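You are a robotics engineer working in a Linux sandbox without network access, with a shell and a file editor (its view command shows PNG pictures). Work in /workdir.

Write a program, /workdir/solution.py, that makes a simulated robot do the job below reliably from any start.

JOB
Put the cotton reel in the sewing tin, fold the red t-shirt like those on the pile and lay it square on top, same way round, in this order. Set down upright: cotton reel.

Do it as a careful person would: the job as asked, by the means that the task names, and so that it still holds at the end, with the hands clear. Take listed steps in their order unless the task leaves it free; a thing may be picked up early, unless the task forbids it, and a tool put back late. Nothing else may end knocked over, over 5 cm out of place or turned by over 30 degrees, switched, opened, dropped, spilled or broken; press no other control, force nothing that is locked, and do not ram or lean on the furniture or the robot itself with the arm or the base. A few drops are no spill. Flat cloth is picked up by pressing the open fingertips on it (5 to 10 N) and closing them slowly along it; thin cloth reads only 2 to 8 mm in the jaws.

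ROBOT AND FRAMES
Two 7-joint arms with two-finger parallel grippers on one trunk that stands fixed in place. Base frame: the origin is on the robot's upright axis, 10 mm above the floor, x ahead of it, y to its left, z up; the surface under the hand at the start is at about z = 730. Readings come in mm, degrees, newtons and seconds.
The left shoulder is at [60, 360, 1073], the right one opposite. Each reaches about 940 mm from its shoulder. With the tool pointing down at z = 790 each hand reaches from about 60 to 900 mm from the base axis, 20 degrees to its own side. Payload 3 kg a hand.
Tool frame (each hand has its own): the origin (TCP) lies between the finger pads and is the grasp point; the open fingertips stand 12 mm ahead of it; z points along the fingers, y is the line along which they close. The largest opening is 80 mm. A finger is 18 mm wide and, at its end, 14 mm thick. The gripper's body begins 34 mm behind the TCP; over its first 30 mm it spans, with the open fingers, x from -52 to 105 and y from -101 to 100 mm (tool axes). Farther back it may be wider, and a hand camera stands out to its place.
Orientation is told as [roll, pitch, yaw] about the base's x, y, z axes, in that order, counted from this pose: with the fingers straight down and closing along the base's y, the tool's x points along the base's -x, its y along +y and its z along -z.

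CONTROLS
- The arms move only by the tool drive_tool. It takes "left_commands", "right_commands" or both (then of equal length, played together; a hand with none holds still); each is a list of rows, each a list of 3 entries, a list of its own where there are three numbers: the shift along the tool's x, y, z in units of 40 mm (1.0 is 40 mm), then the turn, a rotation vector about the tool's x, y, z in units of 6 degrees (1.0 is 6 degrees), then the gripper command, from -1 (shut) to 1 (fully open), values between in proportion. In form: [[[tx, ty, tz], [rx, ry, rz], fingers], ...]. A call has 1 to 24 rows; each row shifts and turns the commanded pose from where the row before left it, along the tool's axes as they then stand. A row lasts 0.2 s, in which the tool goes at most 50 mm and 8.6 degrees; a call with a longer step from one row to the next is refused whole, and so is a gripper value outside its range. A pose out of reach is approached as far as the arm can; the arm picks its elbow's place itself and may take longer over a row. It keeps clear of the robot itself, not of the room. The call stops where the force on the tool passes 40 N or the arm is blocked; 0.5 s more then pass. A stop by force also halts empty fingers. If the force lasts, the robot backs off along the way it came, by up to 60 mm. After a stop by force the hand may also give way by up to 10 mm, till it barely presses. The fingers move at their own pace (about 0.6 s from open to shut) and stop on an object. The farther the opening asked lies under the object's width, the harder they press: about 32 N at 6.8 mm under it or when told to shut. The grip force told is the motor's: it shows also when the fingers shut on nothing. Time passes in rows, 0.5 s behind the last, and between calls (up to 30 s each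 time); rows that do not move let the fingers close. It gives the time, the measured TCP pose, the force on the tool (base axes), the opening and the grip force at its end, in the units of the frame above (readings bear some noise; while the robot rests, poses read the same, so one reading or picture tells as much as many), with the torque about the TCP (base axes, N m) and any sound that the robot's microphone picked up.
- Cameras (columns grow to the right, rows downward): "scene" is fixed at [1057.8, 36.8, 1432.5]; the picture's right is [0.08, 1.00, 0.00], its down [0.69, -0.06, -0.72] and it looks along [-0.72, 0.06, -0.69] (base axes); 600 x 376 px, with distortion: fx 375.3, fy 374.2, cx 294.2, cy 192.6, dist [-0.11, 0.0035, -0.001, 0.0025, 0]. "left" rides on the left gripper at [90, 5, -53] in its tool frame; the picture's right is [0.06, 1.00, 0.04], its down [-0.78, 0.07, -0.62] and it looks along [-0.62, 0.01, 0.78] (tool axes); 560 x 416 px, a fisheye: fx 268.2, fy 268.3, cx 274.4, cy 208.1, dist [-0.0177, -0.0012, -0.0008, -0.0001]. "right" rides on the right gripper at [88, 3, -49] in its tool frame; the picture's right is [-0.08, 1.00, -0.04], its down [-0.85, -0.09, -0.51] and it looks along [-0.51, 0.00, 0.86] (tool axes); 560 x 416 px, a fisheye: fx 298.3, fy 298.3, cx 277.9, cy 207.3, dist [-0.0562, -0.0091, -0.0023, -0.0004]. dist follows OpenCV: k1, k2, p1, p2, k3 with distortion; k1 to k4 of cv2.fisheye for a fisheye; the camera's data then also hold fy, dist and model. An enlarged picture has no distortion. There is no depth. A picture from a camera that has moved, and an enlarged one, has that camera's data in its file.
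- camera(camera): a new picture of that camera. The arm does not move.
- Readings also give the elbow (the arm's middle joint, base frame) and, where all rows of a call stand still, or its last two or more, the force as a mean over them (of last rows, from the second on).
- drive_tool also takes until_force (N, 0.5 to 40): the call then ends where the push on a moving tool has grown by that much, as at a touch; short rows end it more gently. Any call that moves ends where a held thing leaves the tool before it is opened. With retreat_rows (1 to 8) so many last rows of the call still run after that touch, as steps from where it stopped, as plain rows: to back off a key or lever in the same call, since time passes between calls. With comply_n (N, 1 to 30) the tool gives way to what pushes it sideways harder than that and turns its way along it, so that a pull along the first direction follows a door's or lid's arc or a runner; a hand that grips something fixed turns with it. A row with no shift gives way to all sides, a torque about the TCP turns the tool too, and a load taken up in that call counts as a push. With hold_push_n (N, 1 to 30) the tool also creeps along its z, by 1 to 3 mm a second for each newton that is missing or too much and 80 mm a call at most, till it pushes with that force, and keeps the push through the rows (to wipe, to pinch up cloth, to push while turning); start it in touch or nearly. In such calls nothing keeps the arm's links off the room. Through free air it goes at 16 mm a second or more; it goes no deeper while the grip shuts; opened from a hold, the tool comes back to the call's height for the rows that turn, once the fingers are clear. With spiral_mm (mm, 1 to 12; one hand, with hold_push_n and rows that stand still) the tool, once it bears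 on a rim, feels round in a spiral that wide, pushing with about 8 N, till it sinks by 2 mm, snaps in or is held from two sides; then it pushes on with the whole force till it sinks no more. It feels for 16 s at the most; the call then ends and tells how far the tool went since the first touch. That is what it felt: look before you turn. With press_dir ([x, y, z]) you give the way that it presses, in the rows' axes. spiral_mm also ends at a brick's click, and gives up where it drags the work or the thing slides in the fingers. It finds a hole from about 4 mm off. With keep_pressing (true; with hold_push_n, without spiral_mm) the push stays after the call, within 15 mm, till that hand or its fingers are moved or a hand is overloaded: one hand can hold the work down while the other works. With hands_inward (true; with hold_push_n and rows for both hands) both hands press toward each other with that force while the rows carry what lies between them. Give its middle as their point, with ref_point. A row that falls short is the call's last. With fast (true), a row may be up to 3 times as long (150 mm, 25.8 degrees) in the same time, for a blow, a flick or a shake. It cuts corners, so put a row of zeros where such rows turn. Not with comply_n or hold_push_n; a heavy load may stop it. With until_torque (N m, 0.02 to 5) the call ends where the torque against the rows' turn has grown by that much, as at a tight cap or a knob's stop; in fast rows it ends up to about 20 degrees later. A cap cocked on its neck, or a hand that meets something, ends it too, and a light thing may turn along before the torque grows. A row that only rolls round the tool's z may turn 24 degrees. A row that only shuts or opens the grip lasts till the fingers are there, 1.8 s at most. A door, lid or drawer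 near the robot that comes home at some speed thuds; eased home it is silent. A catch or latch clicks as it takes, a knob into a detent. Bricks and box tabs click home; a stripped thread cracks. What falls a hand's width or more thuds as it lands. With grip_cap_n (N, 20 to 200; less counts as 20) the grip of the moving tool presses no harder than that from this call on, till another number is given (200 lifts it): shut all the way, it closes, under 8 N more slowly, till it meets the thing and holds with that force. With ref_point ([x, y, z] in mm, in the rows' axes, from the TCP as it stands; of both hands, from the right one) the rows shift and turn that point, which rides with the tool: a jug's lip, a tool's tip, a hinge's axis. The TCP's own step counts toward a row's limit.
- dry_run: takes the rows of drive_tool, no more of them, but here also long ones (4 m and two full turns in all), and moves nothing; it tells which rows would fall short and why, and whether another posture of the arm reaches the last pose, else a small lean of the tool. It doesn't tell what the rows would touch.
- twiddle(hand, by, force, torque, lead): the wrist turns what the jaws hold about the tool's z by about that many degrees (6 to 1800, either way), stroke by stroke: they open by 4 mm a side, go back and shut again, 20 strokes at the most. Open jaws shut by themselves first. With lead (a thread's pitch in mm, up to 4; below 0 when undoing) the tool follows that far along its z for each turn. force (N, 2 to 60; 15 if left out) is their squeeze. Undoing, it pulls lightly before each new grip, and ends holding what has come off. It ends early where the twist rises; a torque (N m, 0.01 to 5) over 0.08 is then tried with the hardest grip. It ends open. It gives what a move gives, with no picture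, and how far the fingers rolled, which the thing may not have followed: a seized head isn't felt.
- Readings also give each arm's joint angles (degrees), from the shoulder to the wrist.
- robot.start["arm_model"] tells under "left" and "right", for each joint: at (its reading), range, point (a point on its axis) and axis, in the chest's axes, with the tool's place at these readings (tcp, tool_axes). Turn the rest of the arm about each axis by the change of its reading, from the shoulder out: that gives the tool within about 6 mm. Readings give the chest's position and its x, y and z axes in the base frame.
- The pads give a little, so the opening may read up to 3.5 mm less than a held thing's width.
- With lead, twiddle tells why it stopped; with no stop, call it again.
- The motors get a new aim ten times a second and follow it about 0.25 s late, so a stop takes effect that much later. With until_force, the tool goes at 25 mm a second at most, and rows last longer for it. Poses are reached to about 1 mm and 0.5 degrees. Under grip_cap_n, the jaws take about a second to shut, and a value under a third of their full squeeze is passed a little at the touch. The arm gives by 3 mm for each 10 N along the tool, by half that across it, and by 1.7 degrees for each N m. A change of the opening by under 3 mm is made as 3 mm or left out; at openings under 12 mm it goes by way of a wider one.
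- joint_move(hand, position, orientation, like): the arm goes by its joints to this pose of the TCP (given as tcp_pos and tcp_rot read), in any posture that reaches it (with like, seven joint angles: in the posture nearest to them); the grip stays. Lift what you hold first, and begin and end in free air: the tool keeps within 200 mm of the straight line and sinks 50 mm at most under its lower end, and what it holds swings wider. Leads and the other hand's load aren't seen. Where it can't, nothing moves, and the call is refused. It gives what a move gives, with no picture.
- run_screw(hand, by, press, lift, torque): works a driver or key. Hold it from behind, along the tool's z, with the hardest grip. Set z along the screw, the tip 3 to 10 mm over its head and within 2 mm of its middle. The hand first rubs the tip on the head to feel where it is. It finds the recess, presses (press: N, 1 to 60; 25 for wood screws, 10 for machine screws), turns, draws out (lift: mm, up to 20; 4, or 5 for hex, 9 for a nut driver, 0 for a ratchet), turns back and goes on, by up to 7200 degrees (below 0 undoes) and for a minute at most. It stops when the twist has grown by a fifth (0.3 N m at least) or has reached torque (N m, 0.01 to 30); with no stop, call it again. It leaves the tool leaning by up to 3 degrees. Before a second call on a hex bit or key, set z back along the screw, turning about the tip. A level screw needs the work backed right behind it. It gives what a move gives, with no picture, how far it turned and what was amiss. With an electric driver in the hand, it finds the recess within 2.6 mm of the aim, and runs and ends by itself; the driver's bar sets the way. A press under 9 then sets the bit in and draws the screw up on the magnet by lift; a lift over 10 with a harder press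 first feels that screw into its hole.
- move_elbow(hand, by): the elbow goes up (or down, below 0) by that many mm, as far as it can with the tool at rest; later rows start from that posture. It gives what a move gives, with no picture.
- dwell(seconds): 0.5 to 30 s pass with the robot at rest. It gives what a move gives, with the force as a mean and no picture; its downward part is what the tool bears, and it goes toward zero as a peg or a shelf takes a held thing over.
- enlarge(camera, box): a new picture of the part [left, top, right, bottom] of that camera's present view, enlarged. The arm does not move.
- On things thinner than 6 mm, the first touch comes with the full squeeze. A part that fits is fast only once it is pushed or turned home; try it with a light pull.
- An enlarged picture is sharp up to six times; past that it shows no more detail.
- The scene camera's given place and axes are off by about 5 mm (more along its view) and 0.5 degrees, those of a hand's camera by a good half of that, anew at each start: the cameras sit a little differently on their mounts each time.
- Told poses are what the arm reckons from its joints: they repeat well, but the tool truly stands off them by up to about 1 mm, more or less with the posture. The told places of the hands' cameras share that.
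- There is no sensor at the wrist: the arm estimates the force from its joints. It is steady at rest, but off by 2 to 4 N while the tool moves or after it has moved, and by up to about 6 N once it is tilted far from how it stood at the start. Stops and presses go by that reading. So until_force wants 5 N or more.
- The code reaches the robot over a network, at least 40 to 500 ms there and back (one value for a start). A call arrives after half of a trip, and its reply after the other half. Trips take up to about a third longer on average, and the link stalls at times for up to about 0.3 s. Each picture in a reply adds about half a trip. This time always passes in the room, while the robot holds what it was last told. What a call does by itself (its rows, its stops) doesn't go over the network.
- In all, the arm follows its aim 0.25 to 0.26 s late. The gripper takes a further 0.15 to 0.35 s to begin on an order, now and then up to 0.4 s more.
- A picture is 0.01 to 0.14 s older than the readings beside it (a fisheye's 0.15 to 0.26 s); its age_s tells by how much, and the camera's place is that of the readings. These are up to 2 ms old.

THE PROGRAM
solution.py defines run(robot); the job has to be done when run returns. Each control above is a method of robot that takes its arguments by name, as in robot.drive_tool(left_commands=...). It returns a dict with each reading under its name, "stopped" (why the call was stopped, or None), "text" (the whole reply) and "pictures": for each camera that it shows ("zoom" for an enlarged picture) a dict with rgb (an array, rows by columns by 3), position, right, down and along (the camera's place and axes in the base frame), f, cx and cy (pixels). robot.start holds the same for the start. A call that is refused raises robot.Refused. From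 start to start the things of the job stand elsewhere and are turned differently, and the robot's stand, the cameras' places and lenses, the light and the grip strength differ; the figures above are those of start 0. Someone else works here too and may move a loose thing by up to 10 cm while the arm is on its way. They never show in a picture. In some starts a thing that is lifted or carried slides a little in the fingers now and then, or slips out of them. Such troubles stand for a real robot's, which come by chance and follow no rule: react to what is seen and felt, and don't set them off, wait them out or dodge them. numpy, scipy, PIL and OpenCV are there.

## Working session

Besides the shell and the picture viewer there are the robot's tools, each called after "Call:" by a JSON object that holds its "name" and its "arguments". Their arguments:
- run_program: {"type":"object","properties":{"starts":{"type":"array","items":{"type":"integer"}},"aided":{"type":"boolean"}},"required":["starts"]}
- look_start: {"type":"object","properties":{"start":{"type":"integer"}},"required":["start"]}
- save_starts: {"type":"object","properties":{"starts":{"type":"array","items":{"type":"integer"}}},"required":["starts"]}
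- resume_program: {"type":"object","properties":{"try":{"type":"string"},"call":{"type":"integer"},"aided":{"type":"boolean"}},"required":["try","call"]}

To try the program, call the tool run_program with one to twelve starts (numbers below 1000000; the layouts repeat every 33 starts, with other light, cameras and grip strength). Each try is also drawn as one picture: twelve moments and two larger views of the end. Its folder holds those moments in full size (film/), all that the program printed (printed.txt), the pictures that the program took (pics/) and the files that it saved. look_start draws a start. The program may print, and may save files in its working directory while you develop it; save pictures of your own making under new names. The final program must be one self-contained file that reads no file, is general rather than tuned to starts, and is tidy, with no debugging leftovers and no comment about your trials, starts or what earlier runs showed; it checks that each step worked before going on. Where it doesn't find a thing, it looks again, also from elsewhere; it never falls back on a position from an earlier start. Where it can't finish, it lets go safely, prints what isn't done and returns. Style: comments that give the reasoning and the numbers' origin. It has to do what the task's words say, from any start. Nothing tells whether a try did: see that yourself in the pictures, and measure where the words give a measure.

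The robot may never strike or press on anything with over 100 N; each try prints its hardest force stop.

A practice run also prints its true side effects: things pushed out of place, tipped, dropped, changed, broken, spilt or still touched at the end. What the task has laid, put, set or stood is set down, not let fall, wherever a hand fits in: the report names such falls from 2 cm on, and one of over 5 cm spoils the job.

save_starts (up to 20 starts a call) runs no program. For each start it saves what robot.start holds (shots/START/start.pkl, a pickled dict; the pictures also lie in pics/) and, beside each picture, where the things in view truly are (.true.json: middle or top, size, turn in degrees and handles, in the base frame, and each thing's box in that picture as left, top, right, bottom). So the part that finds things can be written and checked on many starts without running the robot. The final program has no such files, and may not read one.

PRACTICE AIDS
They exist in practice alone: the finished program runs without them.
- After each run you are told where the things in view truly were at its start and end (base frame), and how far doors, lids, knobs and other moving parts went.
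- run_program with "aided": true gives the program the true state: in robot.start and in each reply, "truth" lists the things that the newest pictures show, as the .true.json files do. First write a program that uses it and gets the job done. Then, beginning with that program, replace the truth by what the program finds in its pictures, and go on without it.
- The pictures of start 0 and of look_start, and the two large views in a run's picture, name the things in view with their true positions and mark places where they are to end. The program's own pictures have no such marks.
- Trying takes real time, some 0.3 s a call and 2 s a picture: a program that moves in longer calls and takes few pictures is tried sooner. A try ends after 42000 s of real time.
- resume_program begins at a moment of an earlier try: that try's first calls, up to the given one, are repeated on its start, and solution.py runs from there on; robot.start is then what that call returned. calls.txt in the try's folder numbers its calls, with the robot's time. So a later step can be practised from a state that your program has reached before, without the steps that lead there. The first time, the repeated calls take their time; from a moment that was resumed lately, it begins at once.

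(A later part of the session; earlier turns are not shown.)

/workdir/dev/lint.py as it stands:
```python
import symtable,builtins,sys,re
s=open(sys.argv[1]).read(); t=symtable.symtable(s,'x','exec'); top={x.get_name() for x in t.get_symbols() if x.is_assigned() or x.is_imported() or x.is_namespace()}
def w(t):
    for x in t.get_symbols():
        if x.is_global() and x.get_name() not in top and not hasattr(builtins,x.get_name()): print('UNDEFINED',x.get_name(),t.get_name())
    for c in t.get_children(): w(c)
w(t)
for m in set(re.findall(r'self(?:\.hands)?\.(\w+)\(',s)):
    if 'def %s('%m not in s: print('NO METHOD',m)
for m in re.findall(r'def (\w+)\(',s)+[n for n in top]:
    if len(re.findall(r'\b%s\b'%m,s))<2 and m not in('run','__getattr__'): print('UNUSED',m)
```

```bash
cd /workdir; wc src/c_job.py; head -c 29000 src/c_job.py
```

```text
  703  4410 37909 src/c_job.py
# ---------------------------------------------------------------- the job

PILE_HEIGHT = 60    # three shirts; the true one is triangulated too
FOLD_ROOM = 13      # a side fold is round, and so ends about that far inside its line
TAPER = 27          # deeper flaps at the hem stay shut while the packet hangs, and hidden under the chest
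# How much cloth a pinch gathers. More layers need more, or the lowest stays behind.
CUFF_BITE, CORNER_BITE, HEM_BITE, CREASE_BITE = 18, 26, 30, 26
HEM_OVER = 12
END_LEAN = -10
ARC = 0.5, 0.85
SKEW_GAIN = 1
FAR = 12
LAY_TURN = 2.3
SPLAY = 12
HEMWARD = 0
CUFF_INSET = 20
END_HEIGHT = 42


@dataclass(frozen=True)
class Pinch:
    """A grip on the edge that faces `out`, `inset` from its corner toward `aside` (with no inset,
    anywhere on that edge). One finger stands `bite` inside the edge. The other sweeps in from
    beside the cloth, so that it also takes the lowest layer."""
    corner: np.ndarray
    out: np.ndarray
    aside: np.ndarray
    inset: float
    bite: float
    yaw: float
    tilt: float = 3.0       # lowers the outer fingertip by the cloth's thickness, onto the table
    paired: bool = False    # the other hand takes the same edge

    def fitted(self, cloth):
        if self.inset:
            return replace(self, corner=find_corner(cloth, self.corner, self.out, self.aside))
        return replace(self, corner=self.corner + self.out * find_edge(cloth, self.corner, self.out))

    def pose(self, hand):
        opening = self.bite + 16
        point = self.corner - self.inset * self.aside + (opening / 2 - self.bite) * self.out
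        upright = Pose(point + (TIP + self.tilt) * UP, self.yaw, opening, -self.tilt * self.out)
        # A lean along the edge leaves both fingertips down. It keeps the wrists apart, or adds reach.
        if self.paired:
            return upright.but(lean=upright.lean - SPLAY * self.aside)
        outward = self.aside * np.sign(self.aside @ (point - shoulder(hand)))
        leaning = [upright.but(lean=upright.lean + lean * outward) for lean in range(0, 15, 2)]
        return next((pose for pose in leaning if stretch(hand, pose) < LONGEST - 20), leaning[-1])


def ducked(pose):
    """The right hand under the left arm. It leans so that its top, 300 over the fingers,
    keeps to x = 330, where that arm's elbow arches highest."""
    return pose.but(lean=np.array([np.clip(np.degrees((pose.point[0] - 330) / 300), -15, 22), pose.lean[1], 0]))


def poses_of(pinches):
    return {hand: pinch.pose(hand) for hand, pinch in pinches.items()}


class Job:
    def __init__(self, robot):
        self.hands = Hands(robot)
        self.table = TABLE_GUESS
        self.near_edge = None   # the table reaches at least this near to the robot
        self.tin = self.pile = None
        self.shirt = None       # frame at the middle of the hem
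        self.scale = 1.0
        self.packet = None      # the folded shirt, still face down, with its crease ahead

    # -- getting about

    def travel(self, hand, pose):
        """Up, across and down: a few cm over the pile, the tallest thing there, and no
        higher, to pass under the other arm. A hand rises and sinks on its own side."""
        route = [self.hands.pose[hand], pose]
        if np.linalg.norm((pose.point - route[0].point)[:2]) > 40:
            rises = [max(0, self.table + 105 - end.point[2]) for end in route]
            route = [end.moved(rise * (UP + direction(90 * SIDE[hand]))) for end, rise in zip(route, rises)]
            # A leaning hand's camera hangs lower.
            route = [way.but(lean=np.zeros(3)) if way.point[2] < self.table + 170 and way.axes()[2, 0] < 0 else way
                     for way in route]
        route = [route[0].toward(route[1], share) for share in np.linspace(0, 1, 4)] + [pose]
        self.hands.go(hand, *[within_reach(hand, way) for way in route])

    def park(self, hand):
        """Out of the other arm's way and of its camera's."""
        side = SIDE[hand]
        self.travel(hand, Pose(np.array([600, 470 * side, self.table + 150]), -90 * side))
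        self.hands.untwist(hand)

    def look(self, hand, point, height, radius):
        self.travel(hand, viewing_pose(point, height, -90 * SIDE[hand]))
        self.hands.untwist(hand)
        return self.glance(hand, point, radius)

    def glance(self, hand, point, radius):
        return View(self.hands.picture(hand), point, radius, max(1.0, radius / 250))

    def cloth(self, view):
        """The shirt in a view: the largest red patch that is not the pile."""
        if self.pile:
            rim = self.pile_rim()
            view.seen &= ~view.covered_by(np.concatenate([rim, rim + (self.table - rim[0, 2]) * UP]))
        blobs = red_patches(view, 1500)
        if not blobs:
            raise Trouble("the t-shirt is not to be seen")
        return blobs[0]

    def survey(self, point, height):
        """The cloth from above, with the left hand's camera."""
        rise = self.table + 280 - self.hands.pose["left"].point[2]
        if rise > 0:
            self.hands.shift(["left"], rise * UP)   # lets the right hand out from under that arm
        self.park("right")
        view = self.look("left", at_height(point, self.table + 4), height, 0.85 * height)
        return view, self.cloth(view)

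    def pile_rim(self):
        """The lower shirts of a pile stand out from the top one by up to 15."""
        return Box(self.pile.origin, self.pile.heading, self.pile.length + 30, self.pile.width + 30).rim()

    def obstacles(self):
        """Points along the upper edges of the pile and the tin."""
        return np.concatenate([self.pile_rim(), circle(at_height(self.tin.middle, self.table + 60),
                                                       self.tin.diameter / 2 + 4)])

    def clear(self, pose, shifts):
        """For each shift of a pose near the table: are the gripper's body and its camera clear?"""
        x, y, z = np.moveaxis((self.obstacles() - (pose.point + shifts)[:, None]) @ pose.axes(), -1, 0)
        body = (np.abs(x) < 52) & (np.abs(y) < 108)
        camera = (x > 0) & (x < 130) & (np.abs(y) < 45)
        return ~((body | camera) & (z < -28)).any(axis=1)

    def workable(self, hand, pose, shifts):
        reach = stretch(hand, pose, shifts)
        # Nearer to the other shoulder than this, the wrist meets that arm.
        apart = np.linalg.norm((pose.point + shifts - shoulder(hand) * (1, -1, 1))[:, :2], axis=1) > 240
        return (reach > SHORTEST) & (reach < LONGEST - 6) & apart & self.clear(pose, shifts)

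    def least_shift(self, poses, pushing, cloth, aim=0.0, back=340, room=None):
        """No slide if all poses are workable. Else the one nearest to `aim` that makes them so, leaves
        `room` between the cloth and the other things and goes at most `back` toward the table's edge."""
        hull, obstacles = cv2.convexHull(cloth[:, :2].astype(np.float32)), self.obstacles()

        def gap(shift):
            return -max(cv2.pointPolygonTest(hull, point[:2] - shift[:2], True) for point in obstacles)

        none = np.zeros(3)
        room = room or min(gap(none), 20)
        if gap(none) >= room and all(self.workable(hand, pose, none[None]) for hand, pose in poses.items()):
            return none
        grid = Frame(none, 0).at(*np.mgrid[-340:161:10, -380:201:10])
        shifts = grid.reshape(-1, 3)
        fine = np.all([self.workable(hand, pose, shifts) for hand, pose in poses.items()]
                      + [self.clear(pose, shifts) for pose in pushing.values()], axis=0)
        # The cloth follows only roughly, so the slide aims well inside what would do.
        shifts = grid[(ndimage.distance_transform_edt(fine.reshape(grid.shape[:2])) > 1.5) & (grid[..., 0] >= -back)]
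        x, y, _ = (shifts - aim).T
        for shift in shifts[np.argsort(np.hypot(2 * x, y))]:
            if gap(shift) >= room:
                return shift
        raise Trouble("there is no room to work on the t-shirt")

    # -- finding the things

    def find_shirt(self):
        """Looks from above where the left hand starts, then from other places."""
        start = self.hands.robot.start["left_tcp_pos"]
        for x, y in [(560, start[1] - 60), (680, 200), (500, 420), (500, 80)]:
            view = self.look("left", np.array([x, y, self.table + 3]), 560, 560)
            for blob in red_patches(view, 15000)[:1]:
                guesses = [Frame(view.middle(blob) - 250 * direction(heading), heading)
                           for heading in range(-180, 180, 45)]
                fits = [fit_outline(view, blob, shirt_outline(1), guess, True) for guess in guesses]
                frame, self.scale, share = max(fits, key=lambda fit: fit[2])
                if share > 0.6:
                    self.shirt = Frame(at_height(frame.origin, self.table), wrap(frame.heading))
                    return
        raise Trouble("no spread t-shirt was found")

    def search(self, find, name, height, likely):
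        """Looks for a thing with the right hand's camera, first where it is likely to be."""
        for x, y in [likely[:2], (450, -100), (700, -150), (650, -400), (420, -350), (450, 120)]:
            found = find(self.look("right", np.array([x, y, self.table + height]), 430, 420))
            if found:
                return found
        raise Trouble(f"the {name} was not found")

    def pile_in(self, view):
        """A red patch of a folded shirt's size, well beside the loose one or where it was seen before."""
        for blob in red_patches(view, 25000):
            middle = view.middle(blob)
            placed = np.linalg.norm((middle - self.pile.origin)[:2]) < 130 if self.pile \
                else abs(self.shirt.local(middle)[1]) > 300
            if placed and view.area(blob) < 90000:
                return fit_folded(view, blob, self.shirt.heading)
        return None

    def flange_in(self, view):
        view.seen &= ~view.covered_by(self.pile.rim())      # its print is pale too
        return find_flange(view)

    def top_of_pile(self, likely):
        """The rectangle of the uppermost shirt, at the height of its print. From straight
        above it hides the lower ones; its outline lies half its thickness, 10, under its top."""
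        rough = self.search(self.pile_in, "pile", PILE_HEIGHT, likely)
        pictures = [self.look("right", rough.at(a, 0), 320, 10).picture for a in (140, 0)]
        top = match_height(pictures, rough.at(-15, 0), 80, self.table + np.arange(10.0, 130.0))
        box = self.pile_in(View(pictures[1], at_height(rough.origin, top - 10), 260, 1.0))
        if not box:
            raise Trouble("the pile was not found again")
        return Box(box.at(0, 0, 10), box.heading, box.length, box.width)

    def feel_table(self):
        """Between the sleeve and the hem's corner there is bare table."""
        above = Pose(self.shirt.at(170, 215, 100), self.shirt.heading - 90)
        self.hands.go("left", above, above.moved(-50 * UP))
        if not self.hands.touch_down("left", above.moved(-120 * UP)):
            raise Trouble("the table was not felt")
        self.table = self.hands.pose["left"].point[2] - TIP
        self.hands.go("left", above)

    def take_stock(self):
        self.park("right")
        self.find_shirt()
        self.feel_table()
        self.find_shirt()
        self.near_edge = self.shirt.at(*shirt_outline(self.scale).T)[:, 0].min()
        self.park("left")
        self.pile = self.top_of_pile(self.shirt.at(80, -460))
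        self.tin = self.search(find_tin, "sewing tin", REEL_HEIGHT, self.pile.at(280, 40))

    # -- the reel

    def sight_reel(self, top, yaw):
        """Top of the reel, where the lines of sight from two heights over it cross."""
        lines = []
        for height in (130, 50):
            self.travel("right", Pose(top + height * UP, yaw))
            view = self.glance("right", top, 170)
            flange = self.flange_in(view)
            if not flange:
                return None
            lines.append((view.eye, flange.middle - view.eye))
            top = flange.middle
        (first, first_ray), (second, second_ray) = lines
        share = np.linalg.lstsq(np.stack([first_ray, -second_ray], axis=1), second - first, rcond=None)[0]
        crossing = second + share[1] * second_ray
        agree = np.linalg.norm(first + share[0] * first_ray - crossing) < 5 and abs(crossing[2] - top[2]) < 15
        return crossing if agree else None

    def stow_reel(self):
        """Ends when a look shows the reel's top inside the tin."""
        likely, handled = self.shirt.at(40, -240), False
        yaw = self.pile.heading + 90    # jaws along the pile's side keep the gripper's long body off it
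        for _ in range(12):
            try:
                lying = handled and self.see_lying_reel(likely)
                if lying:
                    self.right_reel(lying)
                else:
                    likely = self.search(self.flange_in, "cotton reel", REEL_HEIGHT, likely).middle
                    if np.linalg.norm(likely - self.tin.middle) < self.tin.diameter / 2 - 10:
                        return
                    top = self.sight_reel(likely, yaw)
                    if top is None:
                        continue
                    self.take_reel(Pose(top - 10 * UP, yaw))
                    self.carry_reel()
            except Slipped:
                pass
            likely, handled = self.hands.pose["right"].point, True
            self.leave_reel()
        raise Trouble("the cotton reel could not be stood in the tin")

    def take_reel(self, pose):
        self.travel("right", pose.moved(45 * UP))
        if self.hands.go("right", pose, step=4, until_force=10):
            raise Slipped("something is in the fingers' way")
        self.hands.grip(["right"], 0)
        if self.hands.width("right") < REEL_RADIUS:
            raise Slipped("the fingers missed the reel")
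        return self.hands.pose["right"]

    def lower_reel(self, pose):
        self.hands.go("right", pose.moved(20 * UP), step=20, carrying=True)
        self.hands.touch_down("right", pose.moved(-12 * UP), carrying=True)

    def leave_reel(self):
        self.hands.grip(["right"], max(self.hands.width("right"), 2 * REEL_RADIUS) + 20)
        self.hands.shift(["right"], 90 * UP, step=25)

    def see_lying_reel(self, likely):
        """Two looks, the second from straight above; None where no reel lies."""
        for _ in range(2):
            view = self.look("right", at_height(likely, self.table + 1.5 * REEL_RADIUS), 260, 180)
            reel = None if self.flange_in(view) else find_lying_reel(view)
            if not reel:
                return None
            likely = reel.origin
        return Frame(at_height(likely, self.table), reel.heading)

    def right_reel(self, reel):
        """Takes the next step toward standing a fallen reel up again."""
        heading = self.pile.heading
        spot = self.pile.at(0, self.pile.width / 2 + 125)
        reel = Frame(reel.origin, heading + wrap(reel.heading - heading, 180))
        if abs(reel.heading - heading) > 20 or np.linalg.norm((reel.origin - spot)[:2]) > 25:
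            # Held high, by its flanges' faces, it can be taken even next to the pile. It is laid
            # parallel to the pile's side and more than half the gripper's body away from it.
            grip = Pose(reel.at(0, 0, REEL_RADIUS + TIP), 90 + wrap(reel.heading, 180), 68)
            goal = Pose(at_height(spot, grip.point[2]), heading + 90, 0)
        elif self.top_is_near(reel):
            # A quarter turn brings that end up. The camera's side can dip by only 24 degrees so near the table.
            grip = Pose(reel.at(-12, 0, REEL_RADIUS + 5), reel.heading, 60, 24 * reel.ahead)
            goal = Pose(at_height(spot, self.table + REEL_HEIGHT - 12), heading, 0, -64 * direction(heading))
        else:
            grip = Pose(reel.at(0, 0, REEL_RADIUS + 5), reel.heading, 60)
            goal = Pose(at_height(spot, grip.point[2]), heading + 180, 0)
        held = self.take_reel(grip)
        self.hands.go("right", held.moved(30 * UP), goal.moved(25 * UP), step=15, carrying=True)
        self.lower_reel(goal)

    def top_is_near(self, reel):
        self.travel("right", Pose(reel.at(-15, 0, 55), reel.heading))
        return hole_contrast(self.glance("right", reel.at(0, 0, REEL_RADIUS), 60), reel) > 0.1

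    def carry_reel(self):
        """Round the pile's corner and just over the tin's rim, with a last look in case the tin has been moved."""
        held = self.hands.pose["right"]
        corner = at_height(self.pile.at(self.pile.length / 2 + 50, self.pile.width / 2 + 60), held.point[2] + 85)
        self.hands.go("right", held.moved(85 * UP), step=15, carrying=True)
        self.hands.go("right", within_reach("right", held.but(point=corner)), step=30, carrying=True)
        for _ in range(3):
            down = within_reach("right", held.but(point=at_height(self.tin.middle, held.point[2])))
            self.hands.go("right", down.moved(85 * UP), step=30, carrying=True)
            before, self.tin = self.tin, find_tin(self.glance("right", self.tin.middle, 220)) or self.tin
            if np.linalg.norm(self.tin.middle - before.middle) < 25:
                break
        down = down.but(point=at_height(self.tin.middle, held.point[2]))
        self.hands.go("right", down.moved(70 * UP), step=25, carrying=True)
        self.lower_reel(down)

    # -- handling cloth

    def slide(self, pushing, shift, turn=0.0):
        """Cloth clings to the fingertips and to itself better than to the table, so all
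        its layers follow fingertips that press on it."""
        pushing = {hand: within_reach(hand, within_reach(hand, pose.moved(shift)).moved(-shift))
                   for hand, pose in pushing.items()}
        for hand, pose in pushing.items():
            self.travel(hand, pose.moved(45 * UP))
        self.hands.move({hand: [pose.moved(10 * UP)] for hand, pose in pushing.items()}, step=20)
        self.hands.play({hand: [self.hands.pose[hand]] * 8 for hand in pushing}, hold_push_n=PRESS)
        ends = {hand: self.hands.pose[hand].moved(shift) for hand in pushing}
        self.hands.move({hand: [end, end.but(yaw=end.yaw + turn)] for hand, end in ends.items()},
                        step=15, hold_push_n=PRESS)
        self.hands.shift(pushing, 55 * UP)

    def slide_shirt(self, pushing, shift):
        self.slide(pushing, shift * (1 + 15 / np.linalg.norm(shift)))   # it stretches before it follows
        self.shirt = Frame(self.shirt.origin + shift, self.shirt.heading)

    def pinch(self, pinches):
        """Takes hold with both hands, aiming by a close look, and tries again where one is empty."""
        for _ in range(4):
            aimed = {}
            for hand, pinch in pinches.items():
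                self.travel(hand, pinch.pose(hand).moved(45 * UP))
                view = self.glance(hand, pinch.corner + 4 * UP, 110)
                aimed[hand] = pinch.fitted(view.points[self.cloth(view)])
            self.close_on(aimed)
            pinches = {hand: replace(pinch, bite=pinch.bite + 4, inset=1.2 * pinch.inset)
                       for hand, pinch in aimed.items() if not self.hands.holds(hand)}
            if not pinches:
                self.hands.mark()
                return
            self.hands.grip(pinches, 35)
        raise Trouble("the cloth could not be pinched up")

    def close_on(self, pinches):
        """Presses the fingertips down and shuts them slowly. The hand goes inward by half of what
        they shut, a row later since the fingers lag, so that the inner finger stays in its place."""
        poses = poses_of(pinches)
        self.hands.move({hand: [pose.moved(30 * UP), pose.moved(5 * UP)] for hand, pose in poses.items()}, step=20)
        rows = int(max(pose.opening for pose in poses.values()) / 5.5)
        paths = {}
        for hand, pinch in pinches.items():
            pose = self.hands.pose[hand]
            # Orders under 3 mm are left out, so the last 12 are shut in one.
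            openings = [pose.opening] * 5 + list(np.linspace(pose.opening, 12, rows)) + [0] * 3
            paths[hand] = [pose.moved(pinch.out * (max(before, 3) - pose.opening) / 2).but(opening=now)
                           for before, now in zip(openings, openings[1:])]
        self.hands.play(paths, hold_push_n=PRESS)
        # Shut while pressing, the fingers may stop short of their full squeeze. The pleat
        # stays between them while they are eased a little and shut anew.
        weak = [hand for hand in pinches if self.hands.squeeze(hand) < 14]
        self.hands.grip(weak, 7)
        self.hands.grip(weak, 0)

    def carry(self, routes, step=22):
        """Where the cloth leaves one hand, the other lays it back as it was."""
        try:
            self.hands.move(routes, step=step, carrying=True)
        except Trouble:
            self.hands.retrace()
            raise

    def between_hands(self, heading):
        middle = np.mean([pose.point for pose in self.hands.pose.values()], axis=0)
        return Frame(at_height(middle, self.table), heading)

    def abreast(self, frame, stations, wider=0):
        """Routes of the hands side by side through stations (a, z, lean ahead), as far apart as
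        they are now. They lean apart by 6 degrees, which keeps the wrists from each other."""
        half = np.linalg.norm(self.hands.pose["left"].point - self.hands.pose["right"].point) / 2 + wider / 2
        return {hand: [within_reach(hand, Pose(frame.at(a, side * half, z), frame.heading - 90 * side, 0,
                                               lean * frame.ahead - SPLAY * side * frame.left), frame.ahead)
                       for a, z, lean in stations] for hand, side in SIDE.items()}

    def let_go(self, onward):
        """Opens, then goes on a little, so that the trailing fingers brush the edge flat."""
        self.hands.grip(SIDE, 40)
        self.hands.shift(SIDE, 25 * onward + 4 * UP, 30 * onward + 40 * UP, step=20)

    def set_down(self):
        """Lowers whatever the hands hold till it is borne, lets go and lifts them off."""
        holding = {hand: pose for hand, pose in self.hands.pose.items() if self.hands.holds(hand)}
        self.hands.move({hand: [pose.but(point=at_height(pose.point, self.table + TIP + 10))]
                         for hand, pose in holding.items()}, step=5, until_force=6)
        self.hands.grip(SIDE, 50)
        self.hands.shift([hand for hand in SIDE if self.hands.pose[hand].point[2] < self.table + 140], 55 * UP)

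    def persist(self, step, *arguments):
        """Each step begins with a look, so one that goes wrong can be begun anew."""
        for _ in range(2):
            try:
                return step(*arguments)
            except Trouble:
                self.set_down()
        return step(*arguments)

    # -- the sides

    def see_shirt(self, open_sides):
        """Finds the shirt anew by its middle and the sides that still lie open; returns its points."""
        middle = self.shirt.at(250, 45 * sum(open_sides))
        view, blob = self.survey(middle, 540)
        outline = shirt_outline(self.scale)
        outline = outline[np.isin(np.sign(outline[:, 1]), open_sides) | (np.abs(outline[:, 1]) < 70)]
        guesses = self.shirt, Frame(self.shirt.origin + at_height(view.middle(blob) - middle, 0), self.shirt.heading)
        frame, _, share = max((fit_outline(view, blob, outline, guess) for guess in guesses), key=lambda fit: fit[2])
        if share < 0.4:
            raise Trouble("the t-shirt has lost its shape")
        self.shirt = frame
        return view.points[blob]

    def both_ends(self, toward):
        """Where to press on a shirt with folded sides. Cloth can be pulled but not pushed, so the
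        left hand is near the side that leads; the right one has to stay off the pile."""
        shirt = self.shirt
        return {"right": ducked(Pose(shirt.at(55, 20 + 30 * toward, TIP + 4), shirt.heading + 180, 20)),
                "left": Pose(shirt.at(345, 55 * toward, TIP + 6), shirt.heading - 160, 20)}

    def side_pinches(self, side):
        """Left hand at the cuff, right hand at the hem's corner, cameras away from the robot."""
        shirt = self.shirt
        low, top, hem = (shirt.at(a * self.scale, side * c * self.scale) for a, c in (CUFF_LOW, CUFF_TOP, HEM_CORNER))
        cuff = heading_of(top - low)
        return {"left": Pinch(top, direction(cuff + 90 * side), direction(cuff), CUFF_INSET, CUFF_BITE, cuff - 180),
                "right": Pinch(hem, side * shirt.left, -shirt.ahead, 18, CORNER_BITE, shirt.heading + 180)}

    def bring_side_in_reach(self, side, open_sides):
        for attempt in range(5):
            cloth = self.see_shirt(open_sides)
            pinches, shirt = self.side_pinches(side), self.shirt
            if side > 0:
                # The strip that is left should end up between the arms.
                pushing, aim = self.both_ends(-1), min(0, 150 - shirt.at(NECK, 0)[1]) * direction(90)
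            else:
                pushing, aim = {"left": Pose(shirt.at(260, 150 - 7 * attempt, TIP + 3), shirt.heading - 70, 50)}, 0.0
            shift = self.least_shift(poses_of(pinches), pushing, cloth, aim,
                                     pinches["right"].corner[0] - self.near_edge + 15)
            if not shift.any():
                return pinches, cloth
            self.slide_shirt(pushing, shift)
        raise Trouble("the t-shirt could not be slid into reach")

    def stroke_out(self, hand, pinch, lacking):
        """A corner that is turned over lies as far inside the outline as it lacks outside. Shut
        fingertips, 7 over the table and so just over the flat cloth, push it back out."""
        outward = lacking / np.linalg.norm(lacking)
        end = within_reach(hand, Pose(pinch.corner + (TIP + 7) * UP, pinch.yaw, 0))
        end = end.moved(np.sin(np.radians(np.linalg.norm(end.lean))) * 10 * UP)     # a leaning tip's edge hangs lower
        begin = end.moved(-2 * lacking - 30 * outward)
        self.travel(hand, begin.moved(45 * UP))
        self.hands.go(hand, begin, end, step=12)
        self.hands.shift([hand], 55 * UP)

    def spread_side(self, side, open_sides):
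        """Brings a side into reach and its corners flat; returns the pinches for it."""
        for attempt in range(3):
            pinches, cloth = self.bring_side_in_reach(side, open_sides)
            lacks = {hand: at_height(pinch.corner - cloth[np.linalg.norm(cloth - pinch.corner, axis=1).argmin()], 0)
                     for hand, pinch in pinches.items()}
            turned = [hand for hand in SIDE if np.linalg.norm(lacks[hand]) > 25]
            if not turned or attempt == 2:
                break
            self.stroke_out(turned[0], pinches[turned[0]], lacks[turned[0]])
        if "left" in turned:
            # A sleeve that is tucked under ends up inside the fold anyway: it is taken as it lies.
            shirt = self.shirt
            pinches["left"] = Pinch(shirt.at(360 * self.scale, side * 230), side * shirt.left, shirt.ahead, 0,
                                    CORNER_BITE, shirt.heading - 180).fitted(cloth)
        return pinches

    def fold_arc(self, hand, side):
        """Takes a pinched edge over to its mirror image in the fold line. The arc lies between
        a half circle, which would drag the shirt, and a triangle, which would let the flap sag."""
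        pose = self.hands.pose[hand]
        a, c = self.shirt.local(pose.point)
        line = side * (self.pile.width / 2 + FOLD_ROOM - (TAPER if hand == "right" else 4 * side))
        twist = 2 * wrap(self.shirt.heading - pose.yaw, 180)
        arc = []
        for share in np.linspace(0, 1, 15)[1:]:
            across = ARC[0] * np.cos(np.pi * share) + (1 - ARC[0]) * (1 - 2 * share)
            rise = ARC[1] * (ARC[0] * np.sin(np.pi * share) + (1 - ARC[0]) * (1 - abs(1 - 2 * share)))
            back = HEMWARD * (1 - across ** 2 - rise ** 2)
            point = self.shirt.at(a - back, line + (c - line) * across, TIP + 3 + abs(c - line) * rise + 14 * share)
            lean = (1 - share) * pose.lean + 25 * share * side * self.shirt.left
            arc.append(Pose(point, pose.yaw + twist * share, 0, lean))
        return [within_reach(hand, ducked(way) if hand == "right" else way) for way in arc]

    def fold_side(self, side, still_open):
        pinches = self.spread_side(side, [side] + still_open)
        # The right hand goes first: the left forearm then bars its way.
        self.pinch({"right": pinches["right"]})
        self.hands.go("right", within_reach("right", ducked(self.hands.pose["right"].moved(6 * UP))))
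        self.pinch({"left": pinches["left"]})
        self.carry({hand: self.fold_arc(hand, side) for hand in SIDE}, step=42)
        self.let_go(-side * self.shirt.left)
        cloth = self.see_shirt(still_open)
      
```

```bash
cd /workdir; tail -c +28900 src/c_job.py; cat dev/m_reel.py; cat dev/m_all.py; cat dev/mk2.sh
```

```text
ep=42)
        self.let_go(-side * self.shirt.left)
        cloth = self.see_shirt(still_open)
        if np.percentile(side * self.shirt.local(cloth)[1], 99.5) > self.pile.width / 2 + 35:
            raise Trouble("a side of the t-shirt did not stay folded")

    # -- the half fold

    def end_pinches(self, box, end, bite, tilt):
        """Hands side by side, cameras outward, at the corners of a box's far (1) or near (-1) end."""
        return {hand: Pinch(at_height(box.at(end * box.length / 2, side * (box.width / 2 - 10)), self.table),
                            end * box.ahead, side * box.left, 17, bite, box.heading - 90 * side, tilt, True)
                for hand, side in SIDE.items()}

    def see_strip(self):
        view, blob = self.survey(self.shirt.at(250, 0), 450)
        strip = fit_box(view, blob, self.shirt.heading)
        self.shirt = Frame(at_height(strip.at(-strip.length / 2, 0), self.table), strip.heading)
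        return strip, view.points[blob]

    def bring_hem_in_reach(self):
        for _ in range(5):
            strip, cloth = self.see_strip()
            pinches = {hand: pinch.fitted(cloth) for hand, pinch in self.end_pinches(strip, -1, HEM_BITE, 5).items()}
            shift = self.least_shift(poses_of(pinches), {}, cloth, back=0)
            if not shift.any():
                return pinches
            self.slide_shirt(self.both_ends(np.sign(shift @ strip.left)), shift)
        raise Trouble("the t-shirt could not be slid into reach")

    def fold_in_half(self):
        self.pinch(self.bring_hem_in_reach())
        held = self.between_hands(self.shirt.heading)
        # The strip is first drawn nearer, till the right hand reaches its neck upright.
        length, back = NECK * self.scale - HEM_BITE, 0
        while stretch("right", Pose(held.at(length - back - 25, -95, 45), 90)) > LONGEST \
                and held.at(-back, 0)[0] > max(200, self.near_edge - 170):
            back += 10
        self.carry(self.abreast(held, [(0, 35, 0), (-back, 45, 0)], wider=6))
        self.hands.mark()
        held = Frame(held.at(-back, 0), held.heading)
        # A half circle about the crease to be; from its top the neck is in view.
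        self.carry(self.abreast(held, [(40, 110, 0), (120, 170, 0), (220, 200, 0)]))
        view = self.glance("left", held.at(length - 40, 0, 3), 220)
        a, c = held.local(view.points[self.cloth(view)])
        collar = np.percentile(a[np.abs(c) < 80], 99.8)
        # Seen aslant, the thickness of the far side puts the chest's middle 4 too far right.
        held = Frame(held.origin, held.heading + heading_of((collar - 85, c[np.abs(a - collar + 85) < 45].mean() + 4)))
        landing = collar - HEM_BITE - 16 + HEM_OVER
        self.carry(self.abreast(held, [(landing - 120, 170, 0), (landing - 50, 110, -5), (landing - 16, 62, -10),
                                       (landing, 38, -15)]))
        self.let_go(held.ahead)
        self.packet = Frame(held.at(landing - 95, 0), held.heading + 180)

    def see_packet(self):
        """The packet is longer than wide, which tells its heading within a quarter turn either way."""
        view, blob = self.survey(self.packet.origin, 380)
        box = fit_box(view, blob, self.packet.heading)
        if box.width > box.length:
            box = fit_box(view, blob, self.packet.heading + wrap(box.heading + 90 - self.packet.heading, 180))
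        self.packet = Box(at_height(box.origin, self.table), wrap(box.heading), box.length, box.width)
        if box.length > self.pile.length + 60 or box.width > self.pile.width + 45:
            raise Trouble("the t-shirt did not stay folded")
        return view.points[blob]

    def fold(self):
        if abs(self.shirt.heading) > 45 or abs(self.pile.heading) > 45:
            raise Trouble("the collars do not point away from the robot")
        self.persist(self.fold_side, -1, [1])
        self.persist(self.fold_side, 1, [])
        self.persist(self.fold_in_half)
        self.see_packet()

    # -- onto the pile

    def turn_packet(self):
        """Turns the crease away from the robot and into reach; returns the pinches for it."""
        lag, cloth = 5, self.see_packet()
        for _ in range(7):
            packet = self.packet
            # In quarter turns, so that a look tells how far it followed. The hands make up for the last 15.
            whole = wrap(self.pile.heading - packet.heading)
            turn = np.clip(whole, -100, 100) if abs(whole) > 15 else 0.0
            goal = Box(packet.origin, wrap(packet.heading + (whole if turn else 0)), packet.length, packet.width)
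            pinches = self.end_pinches(goal, 1, CREASE_BITE, 9)
            if turn:
                shift = self.least_shift(poses_of(pinches), {},
                                         circle(packet.origin, np.hypot(packet.length, packet.width) / 2), room=25)
            else:
                pinches = {hand: pinch.fitted(cloth) for hand, pinch in pinches.items()}
                shift = self.least_shift(poses_of(pinches), {}, cloth)
                if not shift.any():
                    return pinches
            twist = np.clip(turn + lag * np.sign(turn), -105, 105)    # the cloth stays behind as it last did
            self.slide({"left": Pose(packet.at(0, 0, TIP + 10), -80 - twist / 2)}, 1.1 * shift, twist)
            self.packet = Frame(packet.origin + shift, packet.heading + 0.6 * twist)
            cloth = self.see_packet()
            lag = np.clip(abs(twist) - abs(wrap(self.packet.heading - packet.heading)), 0, 30)
        raise Trouble("the folded t-shirt could not be turned")

    def lift_packet(self):
        """Peels the packet up from its crease, over its open end, till it hangs free."""
        self.pinch(self.turn_packet())
        self.carry(self.abreast(self.between_hands(self.packet.heading),
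                                [(-10, 70, 0), (-55, 170, 0), (-130, 250, 0), (-150, 335, 0)], wider=6))

    def hanging_skew(self):
        """By how many degrees the packet hangs to the left, as it does from unequal pinches.
        Each hand's camera looks down along one of its sides, to a corner 215 below the fingers."""
        held, corners = self.between_hands(self.packet.heading), []
        for hand, side in SIDE.items():
            view = self.glance(hand, at_height(held.at(0, 100 * side), self.hands.pose[hand].point[2] - 215), 110)
            try:
                corners.append(side * np.percentile(side * held.local(view.points[self.cloth(view)])[1], 99.5))
            except Trouble:
                return 0.0      # seen so aslant, sheen can hide the cloth
        return heading_of((215, np.mean(corners)))

    def lay_on_pile(self):
        self.park("left")
        pile = self.pile = self.top_of_pile(self.pile.origin)
        self.persist(self.lift_packet)
        # The collar comes down on the far edge; the hands then go round it toward the near one.
        far, near = pile.length / 2 + FAR, CREASE_BITE - pile.length / 2
        heading = pile.heading + LAY_TURN - SKEW_GAIN * np.clip(self.hanging_skew(), -5, 5)
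        lane = Frame(pile.at(near + 3, 0) - near * direction(heading), heading)
        self.carry(self.abreast(lane, [(0, 275, 0), (far, 275, 0)]))
        self.hands.move(self.abreast(lane, [(far, 205, 0), (far - 50, 190, END_LEAN / 4), (far - 120, 140, END_LEAN / 2),
                                            (near + 42, 85, END_LEAN), (near + 16, 55, END_LEAN),
                                            (near, END_HEIGHT, END_LEAN)]), step=22)
        self.let_go(-pile.ahead)
        self.hands.shift(SIDE, 40 * UP)
        self.park("left")
        self.check_pile()

    def check_pile(self):
        pile, top = self.pile, self.top_of_pile(self.pile.origin)
        self.park("right")
        a, c = pile.local(top.rim())
        off = np.abs([a.max() - pile.length / 2, a.min() + pile.length / 2,
                      c.max() - pile.width / 2, c.min() + pile.width / 2]).max()
        if top.origin[2] < pile.origin[2] + 5 or abs(wrap(top.heading - pile.heading)) > 45:
            raise Trouble("the t-shirt does not lie on the pile like the others")
        if off > 25:    # the task's tolerance
            raise Trouble(f"the t-shirt lies {off:.0f} mm off an edge of the pile")


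def run(robot):
    job = Job(robot)
    steps = [(job.take_stock, "find the things"), (job.stow_reel, "put the cotton reel in the sewing tin"),
             (job.fold, "fold the t-shirt"), (job.lay_on_pile, "lay it square on the pile")]
    try:
        while steps:
            steps[0][0]()
            steps.pop(0)
    except (Trouble, robot.Refused) as trouble:
        print(f"Not done: {'; '.join(what for _, what in steps)}. Reason: {trouble}.")
        try:
            job.set_down()
        except (Trouble, robot.Refused) as further:
            print(f"The hands could not be cleared: {further}.")
    else:
        print("Done: the reel stands in the tin and the folded t-shirt lies on the pile.")
def whole(robot):
    j=Job(robot); j.take_stock(); rnd=random.Random(j.table); H=j.hands
    p=j.search(j.flange_in,'reel',REEL_HEIGHT,j.shirt.at(40,-240)).middle; h=j.pile.heading
    t=robot.truth['cotton reel']; top=at_height(t['centre'],t['foot_top_z'][1])
    held=j.take_reel(Pose(top-10*UP,h+90)); spot=at_height(j.pile.at(0,j.pile.width/2+125),held.point[2])
    H.go('right',held.moved(20*UP)); j.lower_reel(Pose(spot,h+90,0)); j.leave_reel()
    held=j.take_reel(Pose(spot,h,70,-64*direction(h))); H.go('right',held.moved(20*UP))
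    j.lower_reel(Pose(at_height(spot,j.table+20),h,0,24*direction(h))); j.leave_reel()
    held=j.take_reel(Pose(at_height(spot+13*direction(h),j.table+32),h+90)); H.go('right',held.moved(20*UP))
    q=at_height(j.pile.at(rnd.uniform(-40,80),j.pile.width/2+rnd.uniform(30,150)),held.point[2]); j.lower_reel(Pose(q,rnd.choice([rnd.uniform(0,180),rnd.uniform(190,215),rnd.uniform(-40,-10)]),0)); j.leave_reel()
    note('-----'); import inspect
    real=j.search; first=[1]
    def search(*a):
        if first: first.pop(); raise Slipped('test')
        return real(*a)
    j.search=search; j.stow_reel(); note('REEL',robot.truth['cotton reel']['tilt']); j.fold(); j.lay_on_pile(); print('Done')
_hc=hole_contrast
def hole_contrast(v,r):
    x=_hc(v,r); note('hole_contrast reel %.2f'%x); Image.fromarray(np.clip(np.exp(v.green),0,255).astype('uint8')).save('o_hole_%d.png'%time.time()); return x
VARY=dict(HEMWARD=[0,50])
VARY=dict(HEMWARD=[0,70,70],CUFF_INSET=[35,20])
cd /workdir; cat src/a_base.py src/b_vision.py src/c_job.py dev/starts.py dev/wrap.py "$@" > solution.py; python3 dev/lint.py solution.py; date
```

```bash
cd /workdir; ls runs/043_start194 | head -80; ls runs/043_start194/pics | head -20; head -c 5000 runs/043_start194/printed.txt
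```

```text
calls.txt
film
film.png
log.txt
o_hole_1799114224.png
o_hole_1799114266.png
o_hole_1799114309.png
o_hole_1799114352.png
o_hole_1799114397.png
o_hole_1799114442.png
o_pile_027.png
pics
printed.txt
solution.py
000_left.json
000_left.png
000_right.json
000_right.png
000_scene.json
000_scene.png
006_left.json
006_left.png
017_left.json
017_left.png
025_right.json
025_right.png
030_right.json
030_right.png
035_right.json
035_right.png
040_right.json
040_right.png
044_right.json
044_right.png
```

```bash
cd /workdir; cat dev/wrap.py | head -120; head -c 9000 runs/043_start194/log.txt
```

```text
# ---- dev
import builtins,traceback,time,random
from PIL import Image
np.set_printoptions(suppress=True,precision=0,linewidth=200)
VARY={}
def note(*a):
    with open('log.txt','a') as f: builtins.print(*[round(x,1) if isinstance(x,float) else x for x in a],file=f)
def _ti(self,*a):
    Exception.__init__(self,*a); note('  TROUBLE',str(a[0])[:100],[f.name for f in traceback.extract_stack() if f.name not in('g','play','move','go','_ti','persist','run','<dictcomp>')][-3:])
Trouble.__init__=_ti
class Spy:
    def __init__(s,r): s.r=r; s.start=r.start; s.Refused=r.Refused; s.n=0; s.truth={}; s.take(r.start)
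    def take(s,rep):
        for t in rep.get('truth') or []:
            k=t['name']+('_top' if 'top' in t else '')
            if k.startswith('folded') and k in s.truth and s.truth[k]['centre'][2]>t['centre'][2]+8: continue
            s.truth[k]=t
    def __getattr__(s,name):
        def f(**kw):
            rep=getattr(s.r,name)(**kw); s.n+=1; s.take(rep)
            if rep.get('stopped') and ('until_force' not in kw or 'as much as' not in rep['stopped']): note('  #%d STOP'%s.n,rep['stopped'][8:100])
            for l in rep['text'].split('\n'):
                if 'out of reach' in l: note('  #%d SHORT'%s.n,l[:1],l[l.find('(row'):][:80],*[np.array(rep[h+'_joint angles']) for h in SIDE])
            return rep
        return f
def tell(job,F,tag):
    s=job.hands.robot.truth.get('red t-shirt')
    if not s: return
    L=lambda P:np.c_[np.array(F.local(np.array(P))).T,np.array(P)[:,2]-F.origin[2]].round().astype(int).tolist()
    note('   ',tag,'own',L(s['own_corners']),'neck',L([s['neck']])[0],'cor',[p[:2] for p in L(s['corners'])],'top %.0f'%(s['top_z']-F.origin[2]))
def hook(name,after,before=None):
    f=getattr(Job,name)
    def g(self,*a,**k):
        if before: before(self,a)
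        n=self.hands.robot.n; r=f(self,*a,**k); after(self,'#%d-%d t%.0f %s'%(n,self.hands.robot.n,self.hands.reading['clock'],name),a,r); return r
    setattr(Job,name,g)
def box(b): return '%s h%.1f %.0fx%.0f'%(b.origin,b.heading,b.length,b.width)
def flat(s,name,F,L,W):
    a,c=np.meshgrid(np.arange(L/2,-L/2,-1.),np.arange(W/2,-W/2,-1.),indexing='ij'); p=s.last.picture
    u,v,_=project(p,F.at(a,c)); im=cv2.remap(np.asarray(p['rgb']),u.astype('f'),v.astype('f'),cv2.INTER_CUBIC)
    Image.fromarray(np.clip(im*(200/np.percentile(im[...,0],90)),0,255).astype('uint8')).save('o_%s_%03d.png'%(name,s.hands.robot.n))
def true_pile(s):
    p=s.hands.robot.truth.get('folded red t-shirt')
    return Frame(at_height(p['centre'],p['foot_top_z'][1]),p['yaw']+90) if p else s.pile
def on_top(s,t,a,r):
    F=true_pile(s) or r; note(t,box(r),'rel',np.array(F.local(r.origin)),'%.0f %.1f'%(r.origin[2]-F.origin[2],r.heading-F.heading))
    flat(s,'pile',Frame(at_height(F.origin,r.origin[2]-10),F.heading),320,300)
hook('glance',lambda s,t,a,r:setattr(s,'last',r))
hook('take_stock',lambda s,t,a,r:note(t,s.table,s.hands.robot.truth.get('sewing tin',{}).get('foot_top_z'),s.scale*100,'tin',s.tin.middle,s.tin.diameter))
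hook('top_of_pile',on_top)
hook('stow_reel',lambda s,t,a,r:note(t))
hook('see_lying_reel',lambda s,t,a,r:note(t,r and r.origin,r and r.heading,[s.hands.robot.truth['cotton reel'][k] for k in('centre','yaw','tilt')] if s.hands.robot.truth else ''))
hook('take_reel',lambda s,t,a,r:note(t,s.hands.width('right')))
hook('lower_reel',lambda s,t,a,r:note(t,s.hands.pose['right'].point[2]-a[0].point[2],np.array(s.hands.reading['right_ft_force']),np.array(s.hands.reading['right_joint angles'])))
_ft=find_tin
def find_tin(v):
    r=_ft(v); note('find_tin',r and (r.middle,round(r.diameter),round(float(r.roundness),2))); return r
hook('hanging_skew',lambda s,t,a,r:(note(t,r),tell(s,s.between_hands(s.packet.heading),'HANG')))
hook('fold_arc',lambda s,t,a,r:setattr(s,'pre',s.shirt))
hook('fold_side',lambda s,t,a,r:tell(s,s.pre,'FOLD%d'%a[0]))
hook('slide',lambda s,t,a,r:note(t,*a[1:]))
hook('stroke_out',lambda s,t,a,r:note(t,a[0],a[2]))
hook('close_on',lambda s,t,a,r:note(t,*['%s w%.1f g%.0f z%.0f%s'%(h[0],s.hands.width(h),s.hands.squeeze(h),s.hands.pose[h].point[2]-s.table,'' if s.hands.holds(h) else ' MISS') for h in a[0]]))
hook('see_shirt',lambda s,t,a,r:(note(t,a[0],s.shirt.origin,s.shirt.heading),flat(s,'shirt%d'%len(a[0]),Frame(s.shirt.at(245,0,4),s.shirt.heading),540,600)))
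hook('see_strip',lambda s,t,a,r:(note(t,box(r[0])),tell(s,r[0],'STRIP'),flat(s,'strip',r[0],540,260)))
hook('see_packet',lambda s,t,a,r:(note(t,box(s.packet)),tell(s,s.packet,'PACK'),flat(s,'packet',s.packet,300,260)))
def snap(job,P,rad=200):
    c=job.hands.robot.start['pictures']['scene']; d=P-c['position']; x,y=d@c['right']/(d@c['along']),d@c['down']/(d@c['along']); g=1+c['dist'][0]*(x*x+y*y)
    u,v=c['cx']+c['f']*x*g,c['cy']+c['fy']*y*g; r=rad*c['f']/np.linalg.norm(d); H,W=c['rgb'].shape[:2]
    try: job.hands.robot.enlarge(camera='scene',box=[int(max(0,u-r)),int(max(0,v-.7*r)),int(min(W,u+r)),int(min(H,v+.7*r))])
    except Exception: pass
hook('check_pile',lambda *a:0,lambda s,a:(snap(s,s.pile.origin),tell(s,true_pile(s),'END')))
whole=run
def run(robot):
    t0=time.time(); rnd=random.Random(str(robot.start['left_tcp_pos'])+str(VARY))
    P={k:rnd.choice(v) for k,v in VARY.items()}; globals().update(P); note('P',*[('%s=%s'%kv).replace(' ','') for kv in P.items()])
    try: whole(Spy(robot))
    except Exception as e: note('FAIL',repr(e)[:200],[f.name+':%d'%f.lineno for f in traceback.extract_tb(e.__traceback__) if f.name!='g'][2:])
    note('real',time.time()-t0)
P HEMWARD=50
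#15-27 t49 top_of_pile [ 422. -237.  806.] h-10.4 229x205 rel [ 2. -7.] -1 -1.4
find_tin (array([ 733., -209.,  793.]), 135, 0.98)
#0-31 t56 take_stock 745.1 [745.0, 798.0] 101.1 tin [ 733. -209.  793.] 135.3
#34-37 t67 take_reel 30.6
#38-42 t75 lower_reel 0.1 [-1.  1.  2.] [ 56.  29. -13. 129.  16.  24. -50.]
#44-47 t87 take_reel 30.3
#48-52 t97 lower_reel -3.7 [-2.  0. -0.] [ 89.  43. -36. 134.  32.   2.  41.]
#54-57 t108 take_reel 46.9
#58-62 t117 lower_reel 18.3 [-0.  1.  1.] [  22.   25.    6.  133.   -6.   22. -166.]
-----
  TROUBLE test ['whole', 'stow_reel', 'search']
#66-74 t134 see_lying_reel [ 516. -119.  745.] 108 [[514.0, -113.0, 760.0], -161.0, 90]
  TROUBLE something is in the fingers' way ['stow_reel', 'right_reel', 'take_reel']
#78-86 t151 see_lying_reel [ 518. -119.  745.] 108 [[514.0, -113.0, 760.0], -161.0, 90]
  TROUBLE something is in the fingers' way ['stow_reel', 'right_reel', 'take_reel']
#90-98 t170 see_lying_reel [ 517. -119.  745.] 108 [[514.0, -113.0, 760.0], -161.0, 90]
  TROUBLE something is in the fingers' way ['stow_reel', 'right_reel', 'take_reel']
#102-110 t190 see_lying_reel [ 518. -118.  745.] 108 [[514.0, -113.0, 760.0], -161.0, 90]
  TROUBLE something is in the fingers' way ['stow_reel', 'right_reel', 'take_reel']
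#114-122 t208 see_lying_reel [ 517. -118.  745.] 108 [[514.0, -113.0, 760.0], -161.0, 90]
#122-125 t217 take_reel 47.3
#126-130 t227 lower_reel -0.6 [0. 1. 0.] [ 48.  30.  -6. 129.   9.  21. -46.]
#132-138 t236 see_lying_reel [465. -21. 745.] 168 [[463.0, -15.0, 760.0], -101.0, 90]
hole_contrast reel 0.01
#141-144 t250 take_reel 29.9
#146-150 t263 lower_reel 2.3 [-0.  2. -0.] [  21.   32.   17.  128.  -23.   22. -113.]
#152-160 t277 see_lying_reel [469. -20. 745.] 168 [[467.0, -14.0, 760.0], 79.0, 90]
hole_contrast reel 0.01
#163-166 t290 take_reel 29.9
#168-172 t304 lower_reel -0.1 [0. 1. 0.] [  38.   30.    3.  129.   -4.   20. -126.]
#174-180 t315 see_lying_reel [468. -18. 745.] 168 [[466.0, -13.0, 760.0], -101.0, 90]
hole_contrast reel 0.00
#183-186 t328 take_reel 29.9
#188-192 t342 lower_reel 0.9 [0. 1. 0.] [  20.   32.   18.  128.  -25.   23. -111.]
#194-202 t356 see_lying_reel [468. -19. 745.] 168 [[466.0, -15.0, 760.0], 79.0, 90]
hole_contrast reel 0.00
#205-208 t369 take_reel 29.6
#210-214 t382 lower_reel 0.3 [0. 1. 0.] [  38.   30.    2.  129.   -4.   20. -126.]
#216-222 t394 see_lying_reel [466. -28. 745.] 168 [[465.0, -21.0, 760.0], -101.0, 90]
hole_contrast reel 0.00
#225-228 t407 take_reel 29.9
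#230-234 t421 lower_reel -0.6 [-1.  2.  1.] [  20.   32.   18.  128.  -25.   23. -111.]
#236-244 t435 see_lying_reel [469. -17. 745.] 168 [[467.0, -11.0, 760.0], 79.0, 90]
hole_contrast reel 0.00
#247-250 t448 take_reel 29.9
#252-256 t461 lower_reel -0.4 [-0.  1.  1.] [  38.   30.    2.  129.   -4.   20. -126.]
  TROUBLE the cotton reel could not be stood in the tin ['<module>', 'whole', 'stow_reel']
FAIL Trouble('the cotton reel could not be stood in the tin') ['stow_reel:837']
real 517.4
```

```bash
cd /workdir; sed -n 135,145p runs/043_start194/calls.txt | cut -c1-200; ls runs/043_start194/pics | grep png | tr '\n' ' '; cat dev/mont.py; sed -n 1,40p dev/seg.py
```

```text
135 232.8 s camera
136 235.4 s drive_tool
137 236.5 s dwell
138 236.6 s camera
139 242.4 s drive_tool
140 243.5 s dwell
141 243.6 s camera
142 245.2 s drive_tool
143 248.2 s drive_tool
144 249.8 s drive_tool
145 255.2 s drive_tool
000_left.png 000_right.png 000_scene.png 006_left.png 017_left.png 025_right.png 030_right.png 035_right.png 040_right.png 044_right.png 090_right.png 095_right.png 104_right.png 109_right.png 118_right.png 123_right.png 132_right.png 137_right.png 146_right.png 150_right.png 165_right.png 169_right.png 172_right.png 189_right.png 194_right.png 197_right.png 213_right.png 216_right.png 219_right.png 236_right.png 240_right.png 243_right.png 259_right.png 262_right.png 265_right.png 281_right.png 286_right.png 289_right.png import sys,glob,os
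from PIL import Image,ImageDraw
out,cols,w=sys.argv[1],int(sys.argv[2]),int(sys.argv[3]); fs=sys.argv[4:]
ims=[Image.open(f).convert('RGB') for f in fs]
ims=[i.resize((w,int(i.height*w/i.width)),Image.LANCZOS) for i in ims]
h=max(i.height for i in ims)
W=Image.new('RGB',(w*cols,h*((len(ims)+cols-1)//cols)))
for k,i in enumerate(ims):
    ImageDraw.Draw(i).text((3,3),fs[k].replace('runs/','').replace('pics/',''),fill=(0,255,255)); W.paste(i,(w*(k%cols),h*(k//cols)))
W.save(out)
exec(open('/workdir/dev/col.py').read().split("if __name__")[0])
def pose_of(p):
    # approximate tool pose from the camera's axes, using the start picture of the same run (tool upright there)
    return None
def runpic(f,opening=80):
    d=os.path.dirname(f); h='left' if 'left' in os.path.basename(f) else 'right'; c0=json.load(open(f'{d}/000_{h}.json')); p=load(f)
    M=lambda c:np.array([c['right'],c['down'],c['along']]).T
    Rm=M(p)@M(c0).T; turn=Rotation.from_matrix(Rm); fingers=turn.apply(-UP)
    lean=np.degrees(np.arccos(min(1.0,-fingers[2])))*direction(heading_of(fingers)); yaw=(Rotation.from_rotvec(np.cross(UP,lean),degrees=True)*turn).as_rotvec(degrees=True)[2]
    q=Pose(np.array(p['position']),yaw,opening,lean); p['pose']=q.moved(-q.axes()@CAMERA_AT); return p
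def rgb_of(v): return np.clip(np.exp(np.stack([v.red,v.green,v.blue],-1))-4,0,255).astype('uint8')
def overlay(v,blobs):
    im=np.ascontiguousarray(rgb_of(v)); im[~v.seen]//=3
    for k,b in enumerate(blobs): cv2.drawContours(im,cv2.findContours(b.astype('uint8'),0,1)[0],-1,(0,255,0) if k==0 else (0,200,255),max(1,im.shape[0]//250))
    return im
if __name__=='__main__':
    T=[]
    for f,z in [('runs/041_start195/pics/006_left.png',735),('runs/035_start102/pics/105_left.png',752)]:
        p=runpic(f); v=View(p,at_height(p['position'],z),500,2.6)
        T+=[overlay(v,red_patches(v,15000)),cv2.applyColorMap(np.clip(v.redness*255,0,255).astype('uint8'),cv2.COLORMAP_JET)[...,::-1]]
    Image.fromarray(np.concatenate(T,1)).save('/tmp/a.png')
```

```bash
cd /workdir; d=runs/043_start194/pics; python3 dev/mont.py /tmp/a.png 2 560 $d/172_right.png $d/197_right.png $d/219_right.png $d/243_right.png
```

```text
(no output)
```

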